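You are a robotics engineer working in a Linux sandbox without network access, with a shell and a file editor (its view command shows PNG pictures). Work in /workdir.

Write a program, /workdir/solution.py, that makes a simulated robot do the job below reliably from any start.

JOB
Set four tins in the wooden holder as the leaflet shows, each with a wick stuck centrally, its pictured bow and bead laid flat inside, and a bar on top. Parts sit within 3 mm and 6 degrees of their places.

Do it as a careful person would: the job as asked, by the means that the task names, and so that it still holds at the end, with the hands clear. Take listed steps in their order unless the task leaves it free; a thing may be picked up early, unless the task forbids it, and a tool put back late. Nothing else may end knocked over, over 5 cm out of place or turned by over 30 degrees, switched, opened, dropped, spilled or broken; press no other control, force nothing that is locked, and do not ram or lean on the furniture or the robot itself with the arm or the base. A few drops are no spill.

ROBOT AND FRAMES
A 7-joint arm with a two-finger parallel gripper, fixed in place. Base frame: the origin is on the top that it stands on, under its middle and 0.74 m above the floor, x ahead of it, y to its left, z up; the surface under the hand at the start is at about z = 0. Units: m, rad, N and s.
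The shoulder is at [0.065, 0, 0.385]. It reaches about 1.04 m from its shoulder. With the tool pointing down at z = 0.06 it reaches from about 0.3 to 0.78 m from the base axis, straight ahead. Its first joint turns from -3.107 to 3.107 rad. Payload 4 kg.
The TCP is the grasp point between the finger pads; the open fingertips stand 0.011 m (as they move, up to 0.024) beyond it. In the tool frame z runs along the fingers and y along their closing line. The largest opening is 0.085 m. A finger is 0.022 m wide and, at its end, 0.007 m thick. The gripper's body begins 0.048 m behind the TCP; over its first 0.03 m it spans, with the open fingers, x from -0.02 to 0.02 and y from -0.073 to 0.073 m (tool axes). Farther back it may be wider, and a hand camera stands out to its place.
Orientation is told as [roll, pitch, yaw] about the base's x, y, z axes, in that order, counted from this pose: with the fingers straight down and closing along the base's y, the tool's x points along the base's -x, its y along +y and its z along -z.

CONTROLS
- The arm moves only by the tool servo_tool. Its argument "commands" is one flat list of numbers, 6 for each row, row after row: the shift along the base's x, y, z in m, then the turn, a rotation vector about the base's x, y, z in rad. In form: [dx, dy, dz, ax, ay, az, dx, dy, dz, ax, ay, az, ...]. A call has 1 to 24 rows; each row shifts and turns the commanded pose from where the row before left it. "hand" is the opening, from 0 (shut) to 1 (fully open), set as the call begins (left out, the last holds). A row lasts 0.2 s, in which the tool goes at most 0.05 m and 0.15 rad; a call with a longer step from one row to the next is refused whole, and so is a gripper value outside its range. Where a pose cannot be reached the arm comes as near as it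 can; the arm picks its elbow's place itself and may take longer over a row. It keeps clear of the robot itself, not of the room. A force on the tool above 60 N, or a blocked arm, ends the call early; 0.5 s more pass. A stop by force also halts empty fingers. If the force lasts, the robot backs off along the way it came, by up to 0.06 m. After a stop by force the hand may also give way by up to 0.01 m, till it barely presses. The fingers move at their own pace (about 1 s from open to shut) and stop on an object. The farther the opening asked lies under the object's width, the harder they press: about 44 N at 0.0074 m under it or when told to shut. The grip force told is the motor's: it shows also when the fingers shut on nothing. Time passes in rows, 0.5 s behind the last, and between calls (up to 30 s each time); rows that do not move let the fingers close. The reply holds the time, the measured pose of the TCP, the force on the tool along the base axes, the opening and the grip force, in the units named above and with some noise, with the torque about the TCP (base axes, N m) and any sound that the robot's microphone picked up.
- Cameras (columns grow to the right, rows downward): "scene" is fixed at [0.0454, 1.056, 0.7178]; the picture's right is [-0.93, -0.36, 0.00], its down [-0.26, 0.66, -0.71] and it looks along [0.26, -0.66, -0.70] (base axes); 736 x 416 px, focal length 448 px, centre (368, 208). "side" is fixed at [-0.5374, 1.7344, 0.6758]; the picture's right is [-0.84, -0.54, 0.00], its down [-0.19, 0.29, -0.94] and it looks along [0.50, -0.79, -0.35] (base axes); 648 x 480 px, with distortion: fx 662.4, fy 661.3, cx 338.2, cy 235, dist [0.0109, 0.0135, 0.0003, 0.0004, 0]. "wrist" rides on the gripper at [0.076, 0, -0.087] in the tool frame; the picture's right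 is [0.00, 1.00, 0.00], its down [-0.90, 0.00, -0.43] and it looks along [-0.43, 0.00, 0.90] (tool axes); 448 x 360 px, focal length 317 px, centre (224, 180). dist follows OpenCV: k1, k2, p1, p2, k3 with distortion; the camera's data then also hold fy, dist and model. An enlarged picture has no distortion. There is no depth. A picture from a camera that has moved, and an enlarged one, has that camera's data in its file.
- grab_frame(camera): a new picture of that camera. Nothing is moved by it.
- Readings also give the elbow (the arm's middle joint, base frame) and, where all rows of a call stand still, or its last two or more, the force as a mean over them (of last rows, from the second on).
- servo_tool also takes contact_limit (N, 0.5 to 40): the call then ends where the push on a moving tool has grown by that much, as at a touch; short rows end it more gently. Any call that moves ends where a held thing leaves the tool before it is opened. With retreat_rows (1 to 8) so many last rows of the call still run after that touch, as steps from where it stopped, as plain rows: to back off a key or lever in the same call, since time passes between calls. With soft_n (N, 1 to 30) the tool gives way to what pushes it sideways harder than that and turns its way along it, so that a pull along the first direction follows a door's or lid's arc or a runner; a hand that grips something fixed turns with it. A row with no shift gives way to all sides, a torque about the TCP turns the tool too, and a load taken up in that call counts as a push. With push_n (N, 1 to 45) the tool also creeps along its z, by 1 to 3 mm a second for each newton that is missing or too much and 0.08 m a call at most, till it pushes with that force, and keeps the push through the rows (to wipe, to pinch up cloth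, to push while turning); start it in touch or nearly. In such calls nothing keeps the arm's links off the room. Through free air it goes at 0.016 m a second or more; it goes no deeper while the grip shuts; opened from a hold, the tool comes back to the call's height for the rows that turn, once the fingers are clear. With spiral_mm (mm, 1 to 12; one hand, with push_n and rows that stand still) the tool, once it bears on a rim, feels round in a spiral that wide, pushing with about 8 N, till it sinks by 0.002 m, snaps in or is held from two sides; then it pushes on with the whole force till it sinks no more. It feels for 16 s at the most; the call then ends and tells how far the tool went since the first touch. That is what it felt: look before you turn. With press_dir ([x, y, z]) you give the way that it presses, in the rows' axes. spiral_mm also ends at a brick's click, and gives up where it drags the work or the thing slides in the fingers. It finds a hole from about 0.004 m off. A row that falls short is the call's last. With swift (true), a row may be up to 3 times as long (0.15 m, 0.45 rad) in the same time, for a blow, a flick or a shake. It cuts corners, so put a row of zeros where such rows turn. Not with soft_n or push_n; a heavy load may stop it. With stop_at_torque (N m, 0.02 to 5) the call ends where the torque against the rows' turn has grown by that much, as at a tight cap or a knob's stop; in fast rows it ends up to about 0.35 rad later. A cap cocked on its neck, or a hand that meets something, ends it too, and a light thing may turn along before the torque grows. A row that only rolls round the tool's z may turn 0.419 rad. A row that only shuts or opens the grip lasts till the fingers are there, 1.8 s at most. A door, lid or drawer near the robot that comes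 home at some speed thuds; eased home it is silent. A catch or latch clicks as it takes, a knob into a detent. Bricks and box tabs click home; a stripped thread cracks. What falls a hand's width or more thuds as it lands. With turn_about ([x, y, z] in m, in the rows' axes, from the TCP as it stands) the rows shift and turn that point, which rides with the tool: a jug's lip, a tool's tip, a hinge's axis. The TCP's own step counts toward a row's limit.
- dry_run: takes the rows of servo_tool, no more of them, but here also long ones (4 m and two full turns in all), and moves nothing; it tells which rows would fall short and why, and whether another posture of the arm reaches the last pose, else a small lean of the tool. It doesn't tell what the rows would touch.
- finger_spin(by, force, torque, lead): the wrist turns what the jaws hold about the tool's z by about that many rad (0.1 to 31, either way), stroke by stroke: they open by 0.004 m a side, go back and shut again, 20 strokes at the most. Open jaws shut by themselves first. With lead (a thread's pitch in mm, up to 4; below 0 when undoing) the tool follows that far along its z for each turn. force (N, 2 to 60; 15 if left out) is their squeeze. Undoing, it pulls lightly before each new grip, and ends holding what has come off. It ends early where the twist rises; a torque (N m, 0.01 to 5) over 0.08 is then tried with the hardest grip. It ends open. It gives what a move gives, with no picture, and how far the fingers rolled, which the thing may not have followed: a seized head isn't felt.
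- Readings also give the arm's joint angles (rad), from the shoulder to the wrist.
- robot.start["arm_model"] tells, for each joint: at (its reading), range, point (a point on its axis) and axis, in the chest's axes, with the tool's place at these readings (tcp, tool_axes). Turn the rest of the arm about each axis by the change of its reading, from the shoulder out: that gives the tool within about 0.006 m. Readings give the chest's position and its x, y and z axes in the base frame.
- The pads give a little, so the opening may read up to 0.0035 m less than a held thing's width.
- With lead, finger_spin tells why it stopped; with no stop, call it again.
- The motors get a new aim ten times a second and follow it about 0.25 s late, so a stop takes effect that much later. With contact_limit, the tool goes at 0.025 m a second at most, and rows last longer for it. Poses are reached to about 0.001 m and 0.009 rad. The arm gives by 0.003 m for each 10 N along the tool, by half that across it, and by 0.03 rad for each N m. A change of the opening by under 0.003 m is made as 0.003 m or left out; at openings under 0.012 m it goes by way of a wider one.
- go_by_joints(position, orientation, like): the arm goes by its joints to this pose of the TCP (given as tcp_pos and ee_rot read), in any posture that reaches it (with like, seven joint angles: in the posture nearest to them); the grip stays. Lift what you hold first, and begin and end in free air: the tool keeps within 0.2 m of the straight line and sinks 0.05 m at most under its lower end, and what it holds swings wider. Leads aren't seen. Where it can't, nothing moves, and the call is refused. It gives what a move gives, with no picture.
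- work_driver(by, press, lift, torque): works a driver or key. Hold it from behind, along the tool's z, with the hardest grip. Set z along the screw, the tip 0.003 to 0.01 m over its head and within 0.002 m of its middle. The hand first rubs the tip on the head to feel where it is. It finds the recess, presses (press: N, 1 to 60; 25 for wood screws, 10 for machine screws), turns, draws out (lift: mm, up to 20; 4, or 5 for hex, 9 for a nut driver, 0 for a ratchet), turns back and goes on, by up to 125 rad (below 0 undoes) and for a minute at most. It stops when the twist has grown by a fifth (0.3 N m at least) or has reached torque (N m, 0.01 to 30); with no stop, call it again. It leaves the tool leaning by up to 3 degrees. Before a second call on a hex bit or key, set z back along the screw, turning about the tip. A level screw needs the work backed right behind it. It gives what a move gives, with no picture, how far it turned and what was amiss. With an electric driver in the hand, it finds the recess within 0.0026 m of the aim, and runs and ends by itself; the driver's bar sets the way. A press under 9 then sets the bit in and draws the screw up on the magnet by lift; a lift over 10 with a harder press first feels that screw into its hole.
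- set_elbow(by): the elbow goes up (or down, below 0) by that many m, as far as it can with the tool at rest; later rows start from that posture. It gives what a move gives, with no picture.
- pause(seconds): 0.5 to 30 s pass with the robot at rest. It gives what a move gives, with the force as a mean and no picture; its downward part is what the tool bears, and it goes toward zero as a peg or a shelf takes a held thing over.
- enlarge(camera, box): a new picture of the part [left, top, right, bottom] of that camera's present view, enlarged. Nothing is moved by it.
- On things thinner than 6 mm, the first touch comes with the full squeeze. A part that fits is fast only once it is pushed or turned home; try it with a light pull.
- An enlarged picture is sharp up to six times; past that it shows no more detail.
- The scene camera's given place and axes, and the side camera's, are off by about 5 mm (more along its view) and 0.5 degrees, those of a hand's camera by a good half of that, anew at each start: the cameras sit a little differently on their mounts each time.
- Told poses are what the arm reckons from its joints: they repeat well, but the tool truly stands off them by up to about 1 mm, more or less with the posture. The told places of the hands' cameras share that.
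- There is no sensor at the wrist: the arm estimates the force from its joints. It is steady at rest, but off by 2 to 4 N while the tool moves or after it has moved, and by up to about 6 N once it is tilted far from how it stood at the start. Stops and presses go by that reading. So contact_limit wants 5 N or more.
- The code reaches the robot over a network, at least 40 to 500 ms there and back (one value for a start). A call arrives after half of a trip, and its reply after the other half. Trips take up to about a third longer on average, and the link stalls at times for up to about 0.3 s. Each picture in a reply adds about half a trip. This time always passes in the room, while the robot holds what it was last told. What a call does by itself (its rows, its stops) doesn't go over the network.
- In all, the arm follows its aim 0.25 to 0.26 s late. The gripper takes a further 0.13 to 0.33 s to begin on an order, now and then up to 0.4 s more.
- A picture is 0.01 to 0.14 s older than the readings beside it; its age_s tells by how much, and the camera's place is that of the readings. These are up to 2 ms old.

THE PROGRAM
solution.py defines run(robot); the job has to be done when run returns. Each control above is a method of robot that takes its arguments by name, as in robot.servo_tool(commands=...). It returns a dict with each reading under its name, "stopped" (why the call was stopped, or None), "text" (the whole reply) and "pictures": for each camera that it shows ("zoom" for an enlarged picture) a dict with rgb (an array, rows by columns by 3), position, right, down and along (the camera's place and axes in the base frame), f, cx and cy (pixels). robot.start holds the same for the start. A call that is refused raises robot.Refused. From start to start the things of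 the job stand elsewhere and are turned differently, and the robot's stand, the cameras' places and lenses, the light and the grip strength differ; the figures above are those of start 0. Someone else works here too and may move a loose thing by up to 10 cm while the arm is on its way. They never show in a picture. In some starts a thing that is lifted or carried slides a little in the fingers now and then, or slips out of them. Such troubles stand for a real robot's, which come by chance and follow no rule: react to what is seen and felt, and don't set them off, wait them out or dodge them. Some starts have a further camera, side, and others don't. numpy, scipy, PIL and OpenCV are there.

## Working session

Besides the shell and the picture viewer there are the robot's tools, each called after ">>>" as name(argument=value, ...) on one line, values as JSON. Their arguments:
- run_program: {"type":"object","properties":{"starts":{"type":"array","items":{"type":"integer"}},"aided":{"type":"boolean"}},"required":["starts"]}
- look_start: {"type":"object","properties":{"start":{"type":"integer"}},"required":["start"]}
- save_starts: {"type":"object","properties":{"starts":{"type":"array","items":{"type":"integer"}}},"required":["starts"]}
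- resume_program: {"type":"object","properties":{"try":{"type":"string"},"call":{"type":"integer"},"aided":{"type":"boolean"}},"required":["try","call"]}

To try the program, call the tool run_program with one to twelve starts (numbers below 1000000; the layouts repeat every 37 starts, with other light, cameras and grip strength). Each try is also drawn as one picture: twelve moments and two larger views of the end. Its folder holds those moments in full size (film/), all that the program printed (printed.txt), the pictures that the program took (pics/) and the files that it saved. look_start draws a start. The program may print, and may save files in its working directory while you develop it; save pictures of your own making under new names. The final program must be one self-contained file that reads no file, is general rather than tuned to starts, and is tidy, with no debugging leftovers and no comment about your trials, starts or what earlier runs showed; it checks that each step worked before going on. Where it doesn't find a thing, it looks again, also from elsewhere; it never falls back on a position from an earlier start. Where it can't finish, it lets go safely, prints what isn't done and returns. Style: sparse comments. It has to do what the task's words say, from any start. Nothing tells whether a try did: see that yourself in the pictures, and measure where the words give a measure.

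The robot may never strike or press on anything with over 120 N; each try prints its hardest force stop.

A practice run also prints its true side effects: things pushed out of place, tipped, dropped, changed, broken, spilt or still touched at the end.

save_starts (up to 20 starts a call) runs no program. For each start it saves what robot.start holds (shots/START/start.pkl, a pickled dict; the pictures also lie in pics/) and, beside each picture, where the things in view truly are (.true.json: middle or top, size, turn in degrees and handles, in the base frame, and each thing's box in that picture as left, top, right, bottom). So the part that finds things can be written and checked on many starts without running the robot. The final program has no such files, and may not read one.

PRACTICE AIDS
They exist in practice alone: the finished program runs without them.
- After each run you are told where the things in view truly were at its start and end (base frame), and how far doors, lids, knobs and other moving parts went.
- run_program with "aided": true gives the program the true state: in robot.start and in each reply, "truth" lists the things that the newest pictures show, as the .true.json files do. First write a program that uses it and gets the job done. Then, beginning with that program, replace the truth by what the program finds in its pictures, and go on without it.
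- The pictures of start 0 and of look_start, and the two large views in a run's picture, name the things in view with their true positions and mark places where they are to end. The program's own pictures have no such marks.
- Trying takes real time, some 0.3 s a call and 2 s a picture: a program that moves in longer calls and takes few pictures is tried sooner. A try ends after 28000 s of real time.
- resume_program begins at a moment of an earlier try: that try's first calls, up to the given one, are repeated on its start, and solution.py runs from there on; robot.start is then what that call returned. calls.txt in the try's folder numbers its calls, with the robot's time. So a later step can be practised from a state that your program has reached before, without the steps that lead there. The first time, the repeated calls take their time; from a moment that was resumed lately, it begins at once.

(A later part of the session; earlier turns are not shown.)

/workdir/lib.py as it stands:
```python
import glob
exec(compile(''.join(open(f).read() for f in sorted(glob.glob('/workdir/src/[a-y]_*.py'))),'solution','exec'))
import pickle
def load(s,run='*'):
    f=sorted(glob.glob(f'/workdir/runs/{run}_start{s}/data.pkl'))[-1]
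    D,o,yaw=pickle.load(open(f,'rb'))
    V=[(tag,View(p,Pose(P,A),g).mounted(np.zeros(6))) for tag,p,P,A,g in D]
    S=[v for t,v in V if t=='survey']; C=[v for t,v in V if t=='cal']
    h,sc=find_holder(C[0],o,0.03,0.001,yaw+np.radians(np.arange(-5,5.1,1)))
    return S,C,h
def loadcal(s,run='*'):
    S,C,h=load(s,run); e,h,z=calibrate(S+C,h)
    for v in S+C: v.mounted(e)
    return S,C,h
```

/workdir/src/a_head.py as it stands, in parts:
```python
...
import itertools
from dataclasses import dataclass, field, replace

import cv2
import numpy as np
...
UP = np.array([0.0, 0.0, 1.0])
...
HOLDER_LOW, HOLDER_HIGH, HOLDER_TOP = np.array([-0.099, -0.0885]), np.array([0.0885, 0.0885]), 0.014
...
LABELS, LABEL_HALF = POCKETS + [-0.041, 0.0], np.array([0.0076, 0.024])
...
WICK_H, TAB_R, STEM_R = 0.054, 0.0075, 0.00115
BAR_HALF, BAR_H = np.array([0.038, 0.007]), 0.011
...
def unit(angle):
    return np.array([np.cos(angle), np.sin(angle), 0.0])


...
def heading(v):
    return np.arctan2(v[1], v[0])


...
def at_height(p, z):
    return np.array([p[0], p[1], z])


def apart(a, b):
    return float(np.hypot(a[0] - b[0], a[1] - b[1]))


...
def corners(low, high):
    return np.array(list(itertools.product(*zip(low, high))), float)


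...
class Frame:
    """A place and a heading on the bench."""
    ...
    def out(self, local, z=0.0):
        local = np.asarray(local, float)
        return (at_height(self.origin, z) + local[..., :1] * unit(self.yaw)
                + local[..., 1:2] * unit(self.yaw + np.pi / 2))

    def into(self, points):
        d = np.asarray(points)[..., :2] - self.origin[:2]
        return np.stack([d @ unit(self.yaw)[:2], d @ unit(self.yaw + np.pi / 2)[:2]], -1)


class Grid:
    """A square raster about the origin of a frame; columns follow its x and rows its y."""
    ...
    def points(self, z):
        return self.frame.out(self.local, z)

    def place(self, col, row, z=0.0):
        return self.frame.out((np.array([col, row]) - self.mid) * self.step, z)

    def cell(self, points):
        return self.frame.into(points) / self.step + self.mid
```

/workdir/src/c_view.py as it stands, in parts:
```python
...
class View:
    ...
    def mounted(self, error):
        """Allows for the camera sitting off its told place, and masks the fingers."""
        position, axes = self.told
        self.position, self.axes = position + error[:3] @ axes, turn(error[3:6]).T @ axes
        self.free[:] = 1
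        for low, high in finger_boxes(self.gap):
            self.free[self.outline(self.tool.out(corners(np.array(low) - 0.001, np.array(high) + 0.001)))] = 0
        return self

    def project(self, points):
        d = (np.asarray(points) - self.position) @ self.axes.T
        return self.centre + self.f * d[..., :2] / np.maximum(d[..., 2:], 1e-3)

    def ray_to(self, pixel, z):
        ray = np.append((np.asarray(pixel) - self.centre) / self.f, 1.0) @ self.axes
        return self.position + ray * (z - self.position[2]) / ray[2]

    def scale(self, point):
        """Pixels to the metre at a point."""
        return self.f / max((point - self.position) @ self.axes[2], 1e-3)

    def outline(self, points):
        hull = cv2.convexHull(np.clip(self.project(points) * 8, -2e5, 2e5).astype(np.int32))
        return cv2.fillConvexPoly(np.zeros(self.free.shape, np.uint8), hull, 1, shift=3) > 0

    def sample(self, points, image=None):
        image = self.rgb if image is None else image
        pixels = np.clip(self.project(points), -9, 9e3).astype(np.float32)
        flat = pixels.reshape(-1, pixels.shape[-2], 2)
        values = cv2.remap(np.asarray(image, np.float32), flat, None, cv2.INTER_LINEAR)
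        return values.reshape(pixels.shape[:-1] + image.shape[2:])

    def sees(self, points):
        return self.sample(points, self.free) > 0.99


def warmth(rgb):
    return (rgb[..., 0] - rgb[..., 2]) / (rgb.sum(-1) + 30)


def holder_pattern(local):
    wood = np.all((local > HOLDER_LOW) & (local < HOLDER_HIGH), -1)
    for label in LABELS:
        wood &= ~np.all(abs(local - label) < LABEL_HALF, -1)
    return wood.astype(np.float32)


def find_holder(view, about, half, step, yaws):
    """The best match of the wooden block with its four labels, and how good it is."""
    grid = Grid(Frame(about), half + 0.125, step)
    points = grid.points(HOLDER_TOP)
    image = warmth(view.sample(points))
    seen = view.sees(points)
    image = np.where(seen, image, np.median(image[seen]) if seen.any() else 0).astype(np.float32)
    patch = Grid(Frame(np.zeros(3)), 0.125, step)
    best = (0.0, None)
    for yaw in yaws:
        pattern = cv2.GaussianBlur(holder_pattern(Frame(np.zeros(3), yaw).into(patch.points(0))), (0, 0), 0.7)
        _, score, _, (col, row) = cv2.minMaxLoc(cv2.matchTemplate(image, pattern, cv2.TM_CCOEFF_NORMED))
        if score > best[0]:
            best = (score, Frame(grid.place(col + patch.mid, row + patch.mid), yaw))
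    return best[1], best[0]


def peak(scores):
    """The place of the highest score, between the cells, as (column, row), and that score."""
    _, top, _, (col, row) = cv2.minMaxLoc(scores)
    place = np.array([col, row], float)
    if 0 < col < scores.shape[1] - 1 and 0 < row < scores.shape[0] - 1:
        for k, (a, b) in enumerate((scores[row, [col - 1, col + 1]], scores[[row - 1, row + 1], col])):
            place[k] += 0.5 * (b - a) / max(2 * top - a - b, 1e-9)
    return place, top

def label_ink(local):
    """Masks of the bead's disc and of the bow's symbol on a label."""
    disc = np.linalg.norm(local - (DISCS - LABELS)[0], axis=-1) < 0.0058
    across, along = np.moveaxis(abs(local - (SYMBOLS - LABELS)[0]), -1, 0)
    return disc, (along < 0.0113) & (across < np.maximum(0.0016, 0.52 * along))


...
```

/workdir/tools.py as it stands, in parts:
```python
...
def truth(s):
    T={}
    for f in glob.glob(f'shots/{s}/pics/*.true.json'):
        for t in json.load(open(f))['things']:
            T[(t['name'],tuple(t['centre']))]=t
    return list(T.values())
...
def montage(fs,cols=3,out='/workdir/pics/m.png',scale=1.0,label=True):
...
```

View /workdir/pics/m.png

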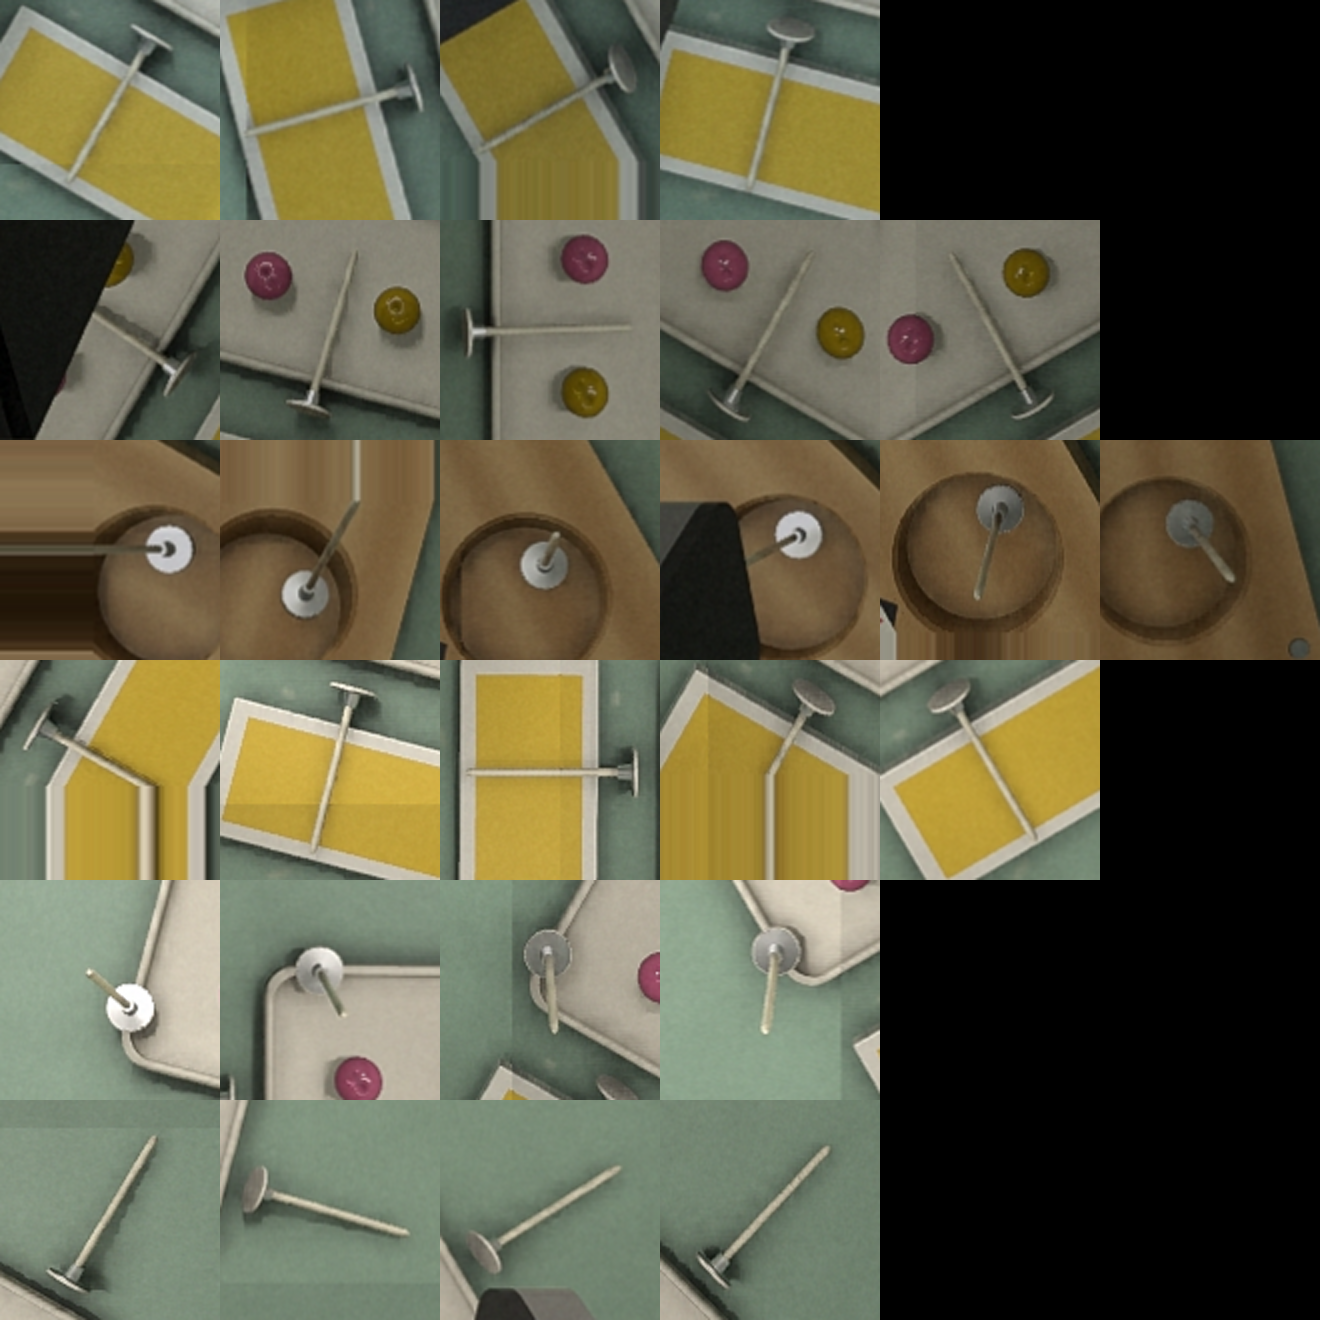

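```bash
cd /workdir; python - <<'E'
import re
s=open('src/c_view.py').read()
s=s.replace('''    def sees(self, points):
        return self.sample(points, self.free) > 0.99
''','''    def sees(self, points):
        return self.sample(points, self.free) > 0.99

    def warp(self, grid, z, image):
        """The image laid on a level grid at the height z."""
        first, across, down = grid.place(0, 0, z), grid.place(1, 0, z), grid.place(0, 1, z)
        lens = np.array([[self.f, 0, self.centre[0]], [0, self.f, self.centre[1]], [0, 0, 1]])
        matrix = lens @ self.axes @ np.column_stack([across - first, down - first, first - self.position])
        return cv2.warpPerspective(np.asarray(image, np.float32), matrix, grid.shape[::-1],
                                   flags=cv2.INTER_LINEAR | cv2.WARP_INVERSE_MAP)

    @cached_property
    def tone(self):
        """Brightness and two colour ratios, as logarithms: shade and exposure change only the first."""
        r, g, b = np.moveaxis(np.log(cv2.GaussianBlur(self.rgb, (0, 0), 0.7) + 10), -1, 0)
        return np.dstack([(r + g + b) / 3, r - g, b - g])


def stitch(tiles):
    """One picture from two rows of two, with their exposures evened out."""
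    def join(a, b):
        gain = np.median((a[:, -1].sum(-1) + 10) / (b[:, 0].sum(-1) + 10))
        return np.hstack([a / np.sqrt(gain), b * np.sqrt(gain)])

    upper, lower = (join(*(np.float32(tile["rgb"]) for tile in row)).swapaxes(0, 1) for row in tiles)
    return dict(tiles[0][0], rgb=np.ascontiguousarray(join(upper, lower).swapaxes(0, 1)))


def mosaic(views, grid, z, measure):
    """The mean of measure(view) over the views that see each cell, and their number."""
    total, count = 0.0, 0.0
    for view in views:
        seen = view.warp(grid, z, view.free) > 0.99
        values = view.warp(grid, z, measure(view))
        total, count = total + values * (seen if values.ndim == 2 else seen[..., None]), count + seen
    return np.float32(total / np.maximum(count if total.ndim == 2 else count[..., None], 1)), count


def ramp(x, low, high):
    return np.clip((x - low) / (high - low), 0, 1)
''')
open('src/c_view.py','w').write(s)
s=open('src/a_head.py').read()
s=s.replace("from dataclasses import dataclass, field, replace\n","from dataclasses import dataclass, field, replace\nfrom functools import cached_property\n")
open('src/a_head.py','w').write(s)
s=open('lib.py').read()
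s=s.replace("    V=[(tag","    D=[(t,stitch([[dict(p,rgb=p['rgb'][y:y+360,x:x+448]) for x in (0,448)] for y in (0,360)]) if p['rgb'].shape[0]>360 else p,P,A,g) for t,p,P,A,g in D]\n    V=[(tag")
open('lib.py','w').write(s)
E
cat > /tmp/a.py <<'E'
from tools import *
from lib import *
np.set_printoptions(suppress=True,linewidth=200,precision=2)
ims=[]
for s in (7,16,15,18):
    S,C,h=loadcal(s)
    g=Grid(h,0.45,0.002)
    m,c=mosaic(S,g,0.008,lambda v:v.rgb); t,_=mosaic(S,g,0.008,lambda v:v.tone)
    near=(np.abs(g.local).max(-1)<0.3)&(c>0)
    bench=np.median(t[near],0)
    hold=holder_pattern(g.local)>0
    def at(p): 
        u=g.cell(np.array(p)).round().astype(int); return np.median(t[u[1]-2:u[1]+3,u[0]-2:u[0]+3].reshape(-1,3),0)
    print(s,'bench',bench,'wood',np.median(t[hold],0),'tray',at(h.out([0,-0.175])),'tins',[at(x['centre']) for x in truth(s) if 'tin' in x['name']],'bar',[at(np.array(x['centre'])+0.02*unit(np.radians(x['yaw']))) for x in truth(s) if 'bar' in x['name']][:2])
    ims.append(m.clip(0,255).astype(np.uint8)[::-1,:,::-1]); 
    d=np.linalg.norm(t[...,1:]-bench[1:],axis=-1)
    ims.append(np.dstack([(d*800).clip(0,255),(d*800).clip(0,255),np.maximum((d*800).clip(0,255),(c<2)*100)]).astype(np.uint8)[::-1])
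montage(ims,4)
E
python - < /tmp/a.py | sed 's/array//g'
```

```text
7 bench [ 4.92 -0.17 -0.08] wood [ 4.88  0.16 -0.31] tray [ 5.22 -0.02 -0.05] tins [([ 5.06, -0.07,  0.03], dtype=float32), ([ 4.85, -0.08,  0.03], dtype=float32), ([ 4.99, -0.07,  0.03], dtype=float32), ([ 5.08, -0.07,  0.04], dtype=float32)] bar [([ 4.91,  0.16, -0.32], dtype=float32), ([ 4.88,  0.18, -0.34], dtype=float32)]
16 bench [ 4.82 -0.2  -0.13] wood [ 4.78  0.15 -0.35] tray [ 5.12 -0.04 -0.08] tins [([ 4.85, -0.09, -0.  ], dtype=float32), ([ 5.04, -0.09, -0.  ], dtype=float32), ([ 4.91, -0.09, -0.01], dtype=float32), ([ 4.91, -0.09, -0.  ], dtype=float32)] bar [([ 4.87,  0.14, -0.35], dtype=float32), ([ 4.79,  0.17, -0.38], dtype=float32)]
15 bench [ 4.64 -0.14 -0.15] wood [ 4.57  0.2  -0.37] tray [ 4.92  0.02 -0.1 ] tins [([ 4.94, -0.02, -0.02], dtype=float32), ([ 4.73, -0.03, -0.03], dtype=float32), ([ 4.78, -0.03, -0.02], dtype=float32), ([ 4.82, -0.03, -0.02], dtype=float32)] bar [([ 4.67,  0.2 , -0.37], dtype=float32), ([ 4.51,  0.24, -0.42], dtype=float32)]
18 bench [ 5.01 -0.11 -0.13] wood [ 4.94  0.22 -0.36] tray [ 5.27  0.04 -0.09] tins [([ 5.13, -0.01, -0.01], dtype=float32), ([ 5.24, -0.  , -0.01], dtype=float32), ([ 5.25, -0.  , -0.01], dtype=float32), ([ 5.12, -0.01, -0.01], dtype=float32)] bar [([ 5.02,  0.21, -0.36], dtype=float32), ([ 4.95,  0.23, -0.38], dtype=float32)]
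```

View /workdir/pics/m.png

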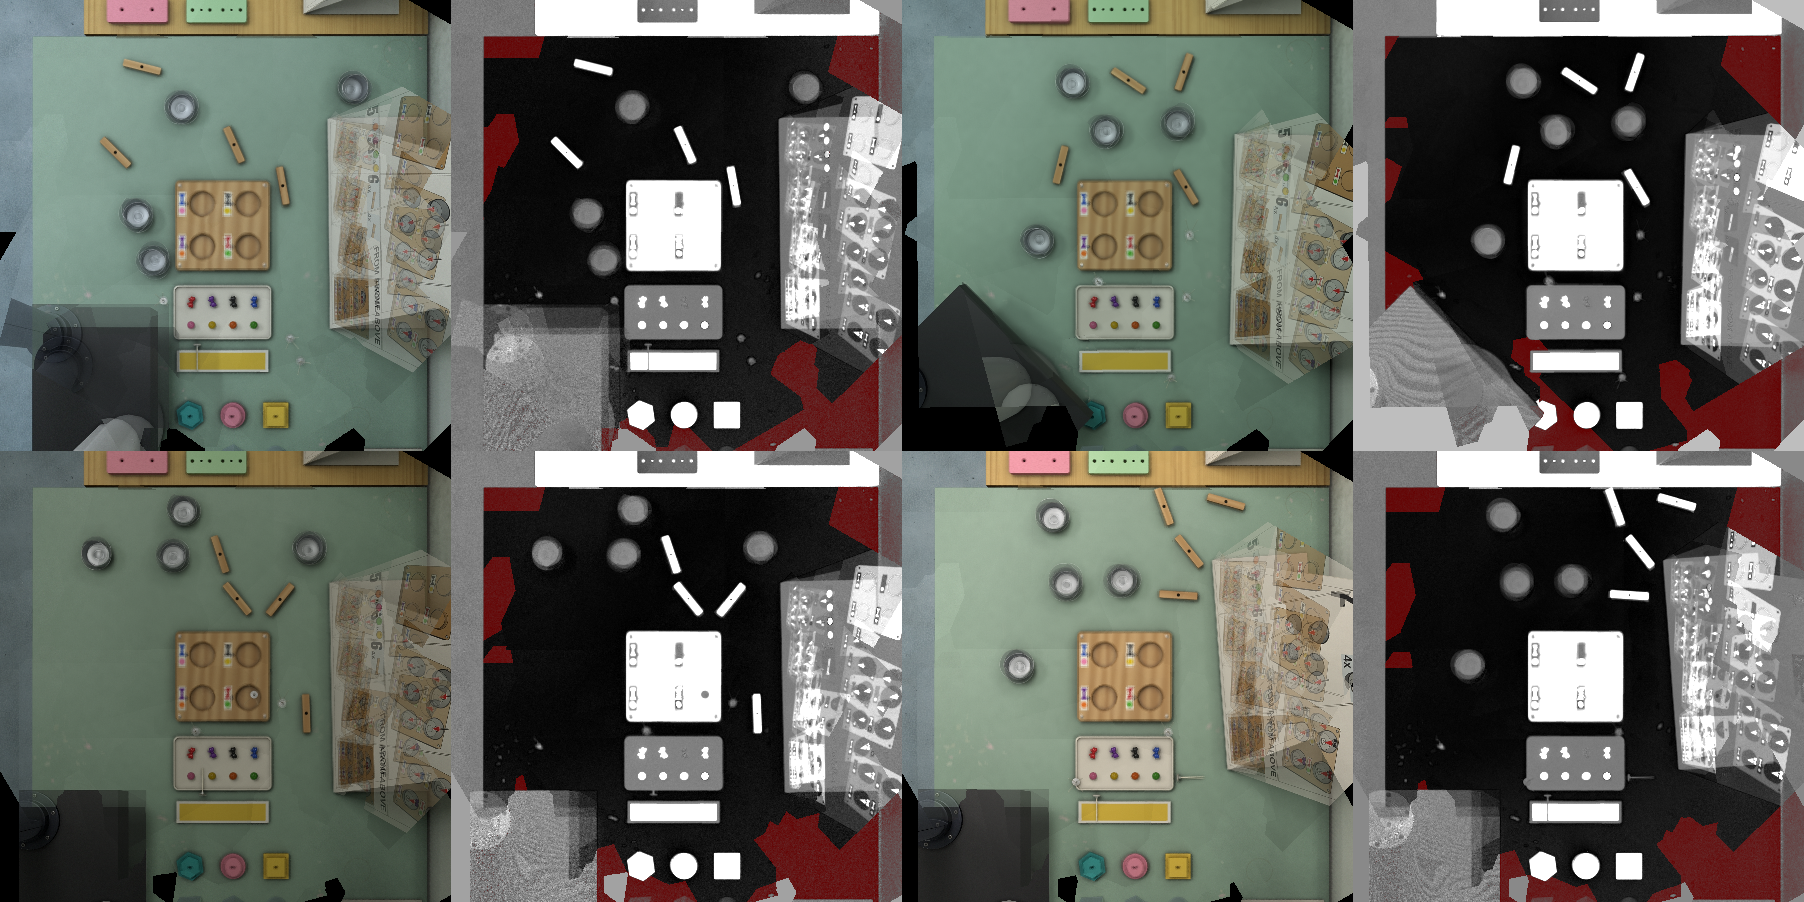

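```bash
cd /workdir; cat > src/d_find.py <<'E'
# ---------------------------------------------------------------- finding the parts

@dataclass(eq=False)
class Part:
    kind: str
    foot: np.ndarray  # the middle of its underside
    yaw: float = 0.0  # along a bar; from a bow's tails to its knot
    axis: np.ndarray = field(default_factory=UP.copy)  # from a wick's tab to its tip
    tone: np.ndarray = None
    score: float = 0.0
    placed: bool = False

    @property
    def frame(self):
        return Frame(self.foot, self.yaw)

    @property
    def lying(self):
        return self.axis[2] < 0.7


class Palette:
    """The tones of the bench, the wood, the labels' paper and their inks, in this light."""

    def __init__(self, views, holder):
        grid = Grid(holder, 0.28, 0.001)
        tones, count = mosaic(views, grid, HOLDER_TOP, lambda view: view.tone)

        def middle(mask):
            return np.median(tones[mask & (count > 0)], axis=0)

        self.bench = middle(abs(grid.local).max(-1) > 0.11)
        self.wood = middle(holder_pattern(grid.local) > 0)
        inks = [[ndimage.binary_erosion(mask) for mask in label_ink(grid.local - label)] for label in LABELS]
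        self.inks = {"bead": [middle(disc) for disc, _ in inks], "bow": [middle(symbol) for _, symbol in inks]}
        paper = tones[np.any([np.all(abs(grid.local - label) < LABEL_HALF, -1) for label in LABELS], 0)]
        self.paper = np.median(paper[paper[:, 0] > np.percentile(paper[:, 0], 70)], axis=0)

    @staticmethod
    def off(view, tone):
        return np.hypot(view.tone[..., 1] - tone[1], view.tone[..., 2] - tone[2])

    def bare(self, view):
        return ramp(self.off(view, self.bench), 0.1, 0.06)

    def wooden(self, view):
        return ramp(self.off(view, self.wood), 0.24, 0.14)

    def grey(self, view):
        return ramp(self.off(view, self.paper), 0.2, 0.15) * (1 - self.bare(view))

    def gaudy(self, view):
        plain = np.minimum.reduce([self.off(view, tone) for tone in (self.bench, self.wood, self.paper)])
        dark = np.median(view.tone[::4, ::4, 0]) - view.tone[..., 0]
        return np.maximum(ramp(plain, 0.17, 0.3), ramp(dark, 0.5, 0.8))


def mean_under(image, mask):
    kernel = np.float32(mask)
    return cv2.filter2D(image, -1, kernel / kernel.sum(), borderType=cv2.BORDER_REPLICATE)


def summits(scores, least, spacing):
    """(row, column) of the local maxima above `least`, the best first."""
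    rows, cols = np.nonzero((scores > least) & (scores == ndimage.maximum_filter(scores, 5)))
    found = []
    for k in np.argsort(-scores[rows, cols])[:3000]:
        if all(np.hypot(rows[k] - r, cols[k] - c) > spacing for r, c in found):
            found.append((rows[k], cols[k]))
    return found


def best_turn(step, half, yaws, score):
    """For each cell the best of score(local) over the yaws, and that yaw."""
    patch = Grid(Frame(np.zeros(3)), half, step).points(0)
    best, angle = None, 0.0
    for yaw in yaws:
        scores = score(Frame(np.zeros(3), yaw).into(patch))
        best = scores if best is None else np.maximum(best, scores)
        angle = np.where(scores >= best, yaw, angle)
    return best, angle


def inside(local, half):
    return np.all(abs(local) <= half, -1)


def spot_tins(views, area, palette):
    grid = Grid(*area, 0.002)
    grey, _ = mosaic(views, grid, 0.022, palette.grey)
    radius = np.linalg.norm(Grid(grid.frame, 0.04, grid.step).local, axis=-1)
    scores = mean_under(grey, radius < 0.025) - mean_under(grey, (radius > 0.032) & (radius < 0.038))
    return [Part("tin", grid.place(col, row), score=scores[row, col]) for row, col in summits(scores, 0.5, 20)]


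def spot_bars(views, area, palette, holder):
    grid = Grid(*area, 0.0015)
    wood, _ = mosaic(views, grid, 0.009, palette.wooden)
    local = holder.into(grid.points(0))
    wood[np.all((local > HOLDER_LOW - 0.001) & (local < HOLDER_HIGH + 0.001), -1)] = 0
    scores, yaws = best_turn(grid.step, 0.047, np.radians(np.arange(0, 180, 5)), lambda local: (
        mean_under(wood, inside(local, BAR_HALF))
        - mean_under(wood, inside(local, BAR_HALF + 0.007) & ~inside(local, BAR_HALF + 0.002))))
    return [Part("bar", grid.place(col, row), grid.frame.yaw + yaws[row, col], score=scores[row, col])
            for row, col in summits(scores, 0.5, 12)]


def spot_trinkets(views, area, palette, holder):
    """Bows and beads, told apart by their shape."""
    grid = Grid(*area, 0.0008)
    gaudy, _ = mosaic(views, grid, 0.009, palette.gaudy)
    tones, _ = mosaic(views, grid, 0.009, lambda view: view.tone)
    blobs, _ = ndimage.label(cv2.morphologyEx(np.uint8(gaudy > 0.5), cv2.MORPH_OPEN, np.ones((3, 3))))
    found = []
    for k, box in enumerate(ndimage.find_objects(blobs), 1):
        mask = ndimage.binary_fill_holes(blobs[box] == k)
        if not 110e-6 < mask.sum() * grid.step ** 2 < 340e-6:
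            continue
        cells = np.argwhere(mask)[:, ::-1] + [box[1].start, box[0].start]
        sizes, ways = np.linalg.eigh(np.cov(cells.T * grid.step))
        short, long = np.sqrt(sizes)
        foot = grid.place(*cells.mean(0))
        if any(inside(holder.into(foot) - label, LABEL_HALF) for label in LABELS) or short < 0.0023 or long > 0.008:
            continue
        tone = np.median(tones[box][ndimage.binary_erosion(mask)], axis=0)
        found.append(Part("bow" if long > 1.3 * short else "bead", foot, grid.frame.yaw + heading(ways[:, 0]), tone=tone))
    return found


def ridge(middle, left, right):
    """How much the middle stands out from both its sides, from 0 to 1."""
    weights = np.float32([1, 4, 4])
    strength = np.maximum(((middle - left) * (middle - right)) @ weights, 0)
    return strength / (strength + 0.06 ** 2)


def spot_standing_wicks(views, area):
    """Upright lines run toward the point below the camera in every picture."""
    grid = Grid(*area, 0.001)
    total, count = 0.0, 0.0
    for view in views:
        pixels = np.float32(np.indices(view.free.shape)[::-1]).transpose(1, 2, 0)
        away = pixels - view.project(at_height(view.position, 0.0))
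        side = away[..., ::-1] * [1, -1] / (np.linalg.norm(away, axis=-1, keepdims=True) + 1e-6)
        side = np.float32(side * 0.0025 * view.scale(view.ray_to(view.centre, 0.03)))
        lines = ridge(view.tone, *(cv2.remap(view.tone, pixels + s * side, None, cv2.INTER_LINEAR,
                                             borderMode=cv2.BORDER_REPLICATE) for s in (1, -1)))
        lines = cv2.dilate(lines, np.ones((3, 3)))
        heights = np.linspace(0.017, 0.052, 6)
        seen = (view.warp(grid, heights[0], view.free) > 0.99) & (view.warp(grid, heights[-1], view.free) > 0.99)
        total = total + seen * np.mean([view.warp(grid, z, lines) for z in heights], axis=0)
        count = count + seen
    scores = np.float32(total / (count + 0.5))
    return [Part("wick", grid.place(col, row), score=scores[row, col]) for row, col in summits(scores, 0.35, 8)]


def spot_lying_wicks(views, area):
    """A thin line of the right length with a cross-piece at one end."""
    found = []
    for view in views:
        grid = Grid(Frame(view.ray_to(view.centre, 0.0)), min(0.17, 0.5 * view.position[2]), 0.0008)
        tone, seen = view.warp(grid, 0.006, view.tone), view.warp(grid, 0.006, view.free) > 0.99
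        seen = ndimage.binary_erosion(seen, iterations=5)
        turns = np.radians(np.arange(0, 180, 5))
        lines = []
        for yaw in turns:
            side = unit(yaw + np.pi / 2)[:2] * 0.0024 / grid.step
            sides = (cv2.warpAffine(tone, np.c_[np.eye(2), s * side], grid.shape) for s in (1, -1))
            lines.append(ridge(tone, *sides) * seen)
        patch = Grid(grid.frame, 0.04, grid.step).points(0)
        best, angle = np.zeros(grid.shape, np.float32), np.zeros(grid.shape)
        for k, yaw in enumerate(turns):
            along, across = np.moveaxis(Frame(grid.frame.origin, yaw).into(patch), -1, 0)
            on_line = abs(across) < 0.0005
            stem = np.minimum(*(mean_under(lines[k], on_line & (abs(along - s) < 0.01)) for s in (0.01, -0.01)))
            beyond = mean_under(lines[k], on_line & (abs(abs(along) - 0.035) < 0.004))
            angle = np.where(stem - beyond > best, yaw, angle)
            best = np.maximum(best, stem - beyond)
        for row, col in summits(best, 0.3, 15)[:12]:
            middle, yaw = grid.place(col, row, 0.006), angle[row, col]
            if abs(area[0].into(middle)).max() < area[1]:
                found.append(Part("wick", middle - unit(yaw) * WICK_H / 2, axis=unit(yaw), score=best[row, col]))
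    return found


E
cat > /tmp/a.py <<'E'
from tools import *
from lib import *
import time
np.set_printoptions(suppress=True,linewidth=200,precision=2)
for s in (7,16,15,18):
    S,C,h=loadcal(s); pal=Palette(S,h); area=(h,0.42); T=truth(s)
    def near(p,key):
        c=min(T,key=lambda t:apart(t['centre'],p)+(key not in t['name'])); return round(apart(c['centre'],p)*1000),c
    print('==',s,'paper',pal.paper)
    for name,key,f in (('tins','tin',lambda:spot_tins(S,area,pal)),('bars','bar',lambda:spot_bars(S,area,pal,h)),('stand','tabbed',lambda:spot_standing_wicks(S,area)),('lie','tabbed',lambda:spot_lying_wicks(S,area))):
        t=time.time(); F=f(); F.sort(key=lambda p:-p.score)
        print(name,round(time.time()-t,1),len(F),[(round(float(p.score),2),near(p.foot+p.axis*0.027,key)[0]) for p in F[:14]])
    F=spot_trinkets(S,area,pal,h)
    if s in (7,15):
      for p in F: print(p.kind,h.into(p.foot),p.tone-pal.paper,near(p.foot,p.kind)[0],near(p.foot,p.kind)[1]['name'])
      print({k:np.array(v)-pal.paper for k,v in pal.inks.items()})
    else: print([p.kind for p in F])
E
python - < /tmp/a.py | sed 's/array//g'
```

```text
== 7 paper [ 5.35 -0.02 -0.04]
tins 0.1 4 [(1.0, 1), (1.0, 1), (1.0, 0), (1.0, 1)]
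bars 0.8 6 [(0.98, 179), (0.96, 0), (0.95, 1), (0.93, 2), (0.53, 148), (0.51, 268)]
stand 3.3 1179 [(0.88, 382), (0.87, 1), (0.87, 0), (0.86, 135), (0.85, 201), (0.85, 147), (0.84, 234), (0.84, 141), (0.84, 108), (0.84, 213), (0.84, 50), (0.83, 162), (0.83, 387), (0.83, 287)]
lie 9.1 141 [(0.99, 73), (0.98, 156), (0.98, 301), (0.98, 128), (0.98, 126), (0.98, 100), (0.97, 369), (0.97, 560), (0.97, 300), (0.96, 71), (0.93, 83), (0.93, 62), (0.93, 294), (0.92, 29)]
bow [ 0.37 -0.22] [-1.23  0.11  0.06] 315 puffy blue bow
bead [-0.07 -0.2 ] [-0.64  0.56  0.3 ] 0 large pink bead
bead [-0.03 -0.2 ] [-0.94  0.16 -1.22] 0 large yellow bead
bead [ 0.01 -0.2 ] [-1.07  0.67 -0.69] 42 large yellow bead
bead [ 0.06 -0.2 ] [-1.21 -0.59 -0.86] 1 large green bead
bow [-0.07 -0.15] [-1.08  0.99  0.07] 0 puffy red bow
bow [-0.03 -0.15] [-0.96  0.42  0.74] 42 puffy black bow
bow [ 0.02 -0.15] [-1.62 -0.01  0.03] 1 puffy black bow
bow [ 0.06 -0.15] [-0.98 -0.32  0.65] 0 puffy blue bow
{'bead': ([[-0.22,  0.5 ,  0.31],
       [-0.57,  0.13, -1.29],
       [-0.78, -0.63, -0.95],
       [-0.68,  0.62, -0.79]], dtype=float32), 'bow': ([[-0.76, -0.37,  0.69],
       [-1.35, -0.02,  0.05],
       [-0.96,  1.12,  0.1 ],
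       [-0.77,  0.48,  0.85]], dtype=float32)}
== 16 paper [ 5.26 -0.04 -0.08]
tins 0.1 5 [(1.0, 2), (1.0, 2), (1.0, 3), (1.0, 3), (0.68, 349)]
bars 0.9 7 [(0.98, 1), (0.96, 1), (0.96, 2), (0.93, 229), (0.54, 509), (0.52, 307), (0.52, 376)]
stand 2.1 943 [(0.9, 2), (0.87, 2), (0.85, 100), (0.84, 177), (0.84, 118), (0.83, 202), (0.82, 128), (0.82, 171), (0.8, 107), (0.8, 128), (0.8, 129), (0.8, 86), (0.8, 88), (0.79, 113)]
lie 7.8 127 [(0.99, 82), (0.97, 131), (0.96, 234), (0.95, 92), (0.95, 83), (0.94, 199), (0.93, 126), (0.93, 230), (0.92, 231), (0.91, 138), (0.91, 126), (0.91, 116), (0.91, 196), (0.91, 146)]
['bow', 'bead', 'bead', 'bead', 'bead', 'bow', 'bow', 'bow', 'bow']
== 15 paper [ 5.05  0.01 -0.1 ]
tins 0.1 4 [(1.0, 0), (1.0, 1), (1.0, 1), (1.0, 1)]
bars 0.8 8 [(0.94, 1), (0.94, 93), (0.92, 2), (0.92, 1), (0.62, 235), (0.56, 265), (0.53, 397), (0.51, 392)]
stand 3.1 1150 [(0.89, 58), (0.88, 1), (0.87, 205), (0.87, 191), (0.86, 257), (0.85, 231), (0.85, 207), (0.85, 203), (0.84, 230), (0.84, 176), (0.84, 9), (0.84, 1), (0.84, 197), (0.84, 181)]
lie 9.0 142 [(0.99, 105), (0.99, 54), (0.99, 21), (0.99, 134), (0.99, 119), (0.98, 85), (0.96, 105), (0.94, 60), (0.93, 124), (0.93, 155), (0.93, 147), (0.92, 79), (0.92, 5), (0.91, 56)]
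bow [ 0.38 -0.25] [-1.31  0.09  0.03] 337 puffy blue bow
bead [-0.07 -0.2 ] [-0.7   0.57  0.3 ] 0 large pink bead
bead [-0.03 -0.2 ] [-1.02  0.17 -1.3 ] 0 large yellow bead
bead [ 0.02 -0.2 ] [-1.15  0.69 -0.79] 42 large green bead
bead [ 0.06 -0.2 ] [-1.25 -0.61 -0.92] 0 large green bead
bow [-0.07 -0.15] [-1.11  1.04  0.06] 1 puffy red bow
bow [-0.03 -0.15] [-0.96  0.44  0.76] 41 puffy black bow
bow [ 0.02 -0.15] [-1.62 -0.02  0.01] 1 puffy black bow
bow [ 0.06 -0.15] [-1.   -0.34  0.66] 1 puffy blue bow
{'bead': ([[-0.23,  0.5 ,  0.31],
       [-0.56,  0.13, -1.35],
       [-0.77, -0.61, -0.93],
       [-0.72,  0.63, -0.83]], dtype=float32), 'bow': ([[-0.78, -0.37,  0.69],
       [-1.37, -0.01,  0.04],
       [-0.97,  1.13,  0.09],
       [-0.81,  0.51,  0.87]], dtype=float32)}
== 18 paper [ 5.42  0.04 -0.08]
tins 0.1 4 [(1.0, 1), (1.0, 1), (1.0, 1), (1.0, 1)]
bars 0.8 6 [(0.95, 2), (0.94, 0), (0.93, 91), (0.84, 3), (0.53, 357), (0.51, 113)]
stand 3.3 1252 [(0.89, 372), (0.88, 128), (0.88, 188), (0.88, 222), (0.87, 374), (0.87, 136), (0.87, 100), (0.87, 204), (0.87, 1), (0.86, 276), (0.86, 101), (0.86, 120), (0.86, 276), (0.86, 107)]
lie 9.4 141 [(0.99, 2), (0.99, 6), (0.99, 135), (0.98, 104), (0.97, 209), (0.97, 81), (0.96, 180), (0.95, 5), (0.95, 428), (0.94, 262), (0.93, 209), (0.92, 94), (0.92, 92), (0.92, 224)]
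['bow', 'bead', 'bead', 'bead', 'bead', 'bow', 'bow', 'bow', 'bow']
```

```bash
cd /workdir; cat > src/e_world.py <<'E'
# ---------------------------------------------------------------- what stands on the bench

STAND = np.array([-0.095, -0.13, 0.0]), np.array([0.13, 0.228, 0.105])
POLE = np.array([-0.085, 0.145, 0.0]), np.array([-0.015, 0.215, 0.7])
TRAY_HALF, TRAY_FLOOR, TRAY_RIM = np.array([0.097, 0.054]), 0.004, 0.008
LEAFLET_WIDTH, LEAFLET_HEIGHT, LEAFLET_SLOPE = 0.42, 0.3, np.radians(62)


def find_tray(views, area, palette):
    grid = Grid(*area, 0.002)
    pale, _ = mosaic(views, grid, TRAY_RIM, lambda view: np.maximum(palette.grey(view), palette.gaudy(view)))
    scores, yaws = best_turn(grid.step, 0.125, np.radians(np.arange(0, 180, 2)), lambda local: (
        mean_under(pale, inside(local, TRAY_HALF) & ~inside(local, TRAY_HALF - 0.008))
        - mean_under(pale, inside(local, TRAY_HALF + 0.008) & ~inside(local, TRAY_HALF))))
    for row, col in summits(scores, 0.65, 20):
        return Frame(grid.place(col, row), grid.frame.yaw + yaws[row, col])
    return None


def find_leaflet(views, holder, palette):
    """The middle of the leaflet's foot, with x pointing behind it, or None."""
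    grid = Grid(holder, 0.6, 0.004)
    bare, count = mosaic(views, grid, 0.002, palette.bare)
    grey, _ = mosaic(views, grid, 0.002, palette.grey)
    sheet = np.float32((count > 0) * grey * (1 - bare))

    def score(local):
        depth, along = local[..., 0], abs(local[..., 1]) - LEAFLET_WIDTH / 2
        return (mean_under(sheet, (abs(depth - 0.005) < 0.005) & (along < 0))
                + mean_under(bare, (abs(depth + 0.005) < 0.005) & (along < 0))
                + mean_under(bare, (abs(depth - 0.005) < 0.005) & (abs(along - 0.02) < 0.02)) / 2) / 2.5

    scores, yaws = best_turn(grid.step, 0.26, np.radians(np.arange(0, 360, 1.5)), score)
    for row, col in summits(scores, 0.8, 30):
        return Frame(grid.place(col, row), holder.yaw + yaws[row, col])
    return None


E
python - <<'E'
s=open('src/c_view.py').read()
s=s.replace('''            self.free[self.outline(self.tool.out(corners(np.array(low) - 0.001, np.array(high) + 0.001)))] = 0
''','''            self.free[self.outline(self.tool.out(corners(low, high)))] = 0
        stand = corners(*STAND)
        self.free[self.outline(stand[stand[:, 2] > 0]) | self.outline(stand * [1, 1, 0.5] + 0.052 * UP)] = 0
''').replace('''        self.free[self.outline(stand[stand[:, 2] > 0]) | self.outline(stand * [1, 1, 0.5] + 0.052 * UP)] = 0
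''','''        if ((stand - self.position) @ self.axes[2]).min() > 0.02:
            self.free[self.outline(stand)] = 0
''').replace("and masks the fingers.","and masks the fingers and the robot's stand.")
open('src/c_view.py','w').write(s)
s=open('src/e_world.py').read()
s=s.replace("STAND = np.array([-0.095, -0.13, 0.0])","STAND = np.array([-0.095, -0.13, 0.055])")
open('src/e_world.py','w').write(s)
E
cat > /tmp/a.py <<'E'
from tools import *
from lib import *
import time
np.set_printoptions(suppress=True,linewidth=200,precision=3)
ims=[]
for s in (7,16,15,18):
    S,C,h=loadcal(s); pal=Palette(S,h); area=(h,0.42); T=truth(s)
    t=time.time(); tr=find_tray(S,area,pal); t1=time.time(); L=find_leaflet(S,h,pal); print(s,h.into(tr.origin),tr.yaw-h.yaw,h.into(L.origin),L.yaw-h.yaw,t1-t,time.time()-t1)
    out=[]
    for sl in range(54,72,2):
        a=np.radians(sl); uv=np.stack(np.meshgrid(np.arange(0.01,0.2,0.002),np.arange(-0.19,0.19,0.002)),-1)
        P=L.out(uv*[np.cos(a),1]); P[...,2]=uv[...,0]*np.sin(a)
        V=np.array([np.where(v.sees(P),v.sample(P,cv2.GaussianBlur(v.tone[...,2],(0,0),3)),np.nan) for v in S])
        ok=np.isfinite(V).sum(0)>=2
        out.append((sl,round(float(np.nanstd(V[:,ok],0).mean()),3)))
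    print(out)
    for t in T:
        if 'tabbed' in t['name'] and t['tilt']==0:
            c=np.array(t['centre']); print([ (v.sample(c[None]+[0,0,0.01],v.tone)[0]-pal.paper).round(2).tolist() for v in S if v.sees(c[None])[0]][:3])
    if s in(7,16):
      for v in (S[2],S[4]):
        im=v.rgb.clip(0,255).astype(np.uint8)[:,:,::-1].copy()
        cs,_=cv2.findContours((v.free<1).astype(np.uint8),cv2.RETR_LIST,cv2.CHAIN_APPROX_NONE); cv2.drawContours(im,cs,-1,(0,0,255),1)
        cv2.polylines(im,[v.project(tr.out(TRAY_HALF*np.array([[1,1],[1,-1],[-1,-1],[-1,1]]),TRAY_RIM)).astype(np.int32)],True,(255,0,0))
        ims.append(im)
montage(ims,2,scale=0.7)
E
python - < /tmp/a.py | sed 's/array//g' | sed -E 's/([0-9]\.[0-9]{2})[0-9]{4,}/\1/g'
```

```text
7 [-0.006 -0.174] 0.0 [0.208 0.004] 0.0 1.69 3.27
[(54, 0.039), (56, 0.033), (58, 0.025), (60, 0.016), (62, 0.011), (64, 0.017), (66, 0.026), (68, 0.034), (70, 0.042)]
[[-0.51, -0.02, -0.09], [-0.18, -0.00, -0.05], [-0.49, -0.01, -0.10]]
[[-0.56, -0.03, -0.05], [-0.30, -0.01, -0.07], [-0.25, -0.00, -0.07]]
16 [-0.006 -0.174] 0.0 [ 0.212 -0.028] 6.25 1.55 3.33
[(54, 0.036), (56, 0.032), (58, 0.026), (60, 0.017), (62, 0.011), (64, 0.014), (66, 0.021), (68, 0.028), (70, 0.034)]
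[[-0.38, -0.12, -0.05], [-0.51, -0.05, -0.10], [-0.55, -0.07, -0.09]]
[[-0.43, -0.07, -0.07], [-0.60, -0.01, -0.09], [-0.46, -0.07, -0.07]]
[[-0.50, -0.05, -0.11], [-0.50, -0.07, -0.09], [-0.51, -0.03, -0.11]]
15 [-0.006 -0.174] 0.0 [ 0.212 -0.02 ] 0.0 1.70 3.26
[(54, 0.033), (56, 0.026), (58, 0.018), (60, 0.013), (62, 0.016), (64, 0.023), (66, 0.032), (68, 0.039), (70, 0.044)]
[[-5.05, -0.00, 0.10], [-0.61, 0.10, -0.18], [-0.46, 0.07, -0.14]]
[[-0.5, 0.00, -0.09], [-0.40, -0.0, -0.07], [-0.43, 0.02, -0.10]]
18 [-0.006 -0.174] 0.0 [0.184 0.028] 0.07 1.64 3.10
[(54, 0.042), (56, 0.035), (58, 0.026), (60, 0.014), (62, 0.012), (64, 0.023), (66, 0.033), (68, 0.041), (70, 0.047)]
[[-0.43, -0.01, -0.11], [-0.56, -0.03, -0.10], [-0.34, -0.0, -0.07]]
```

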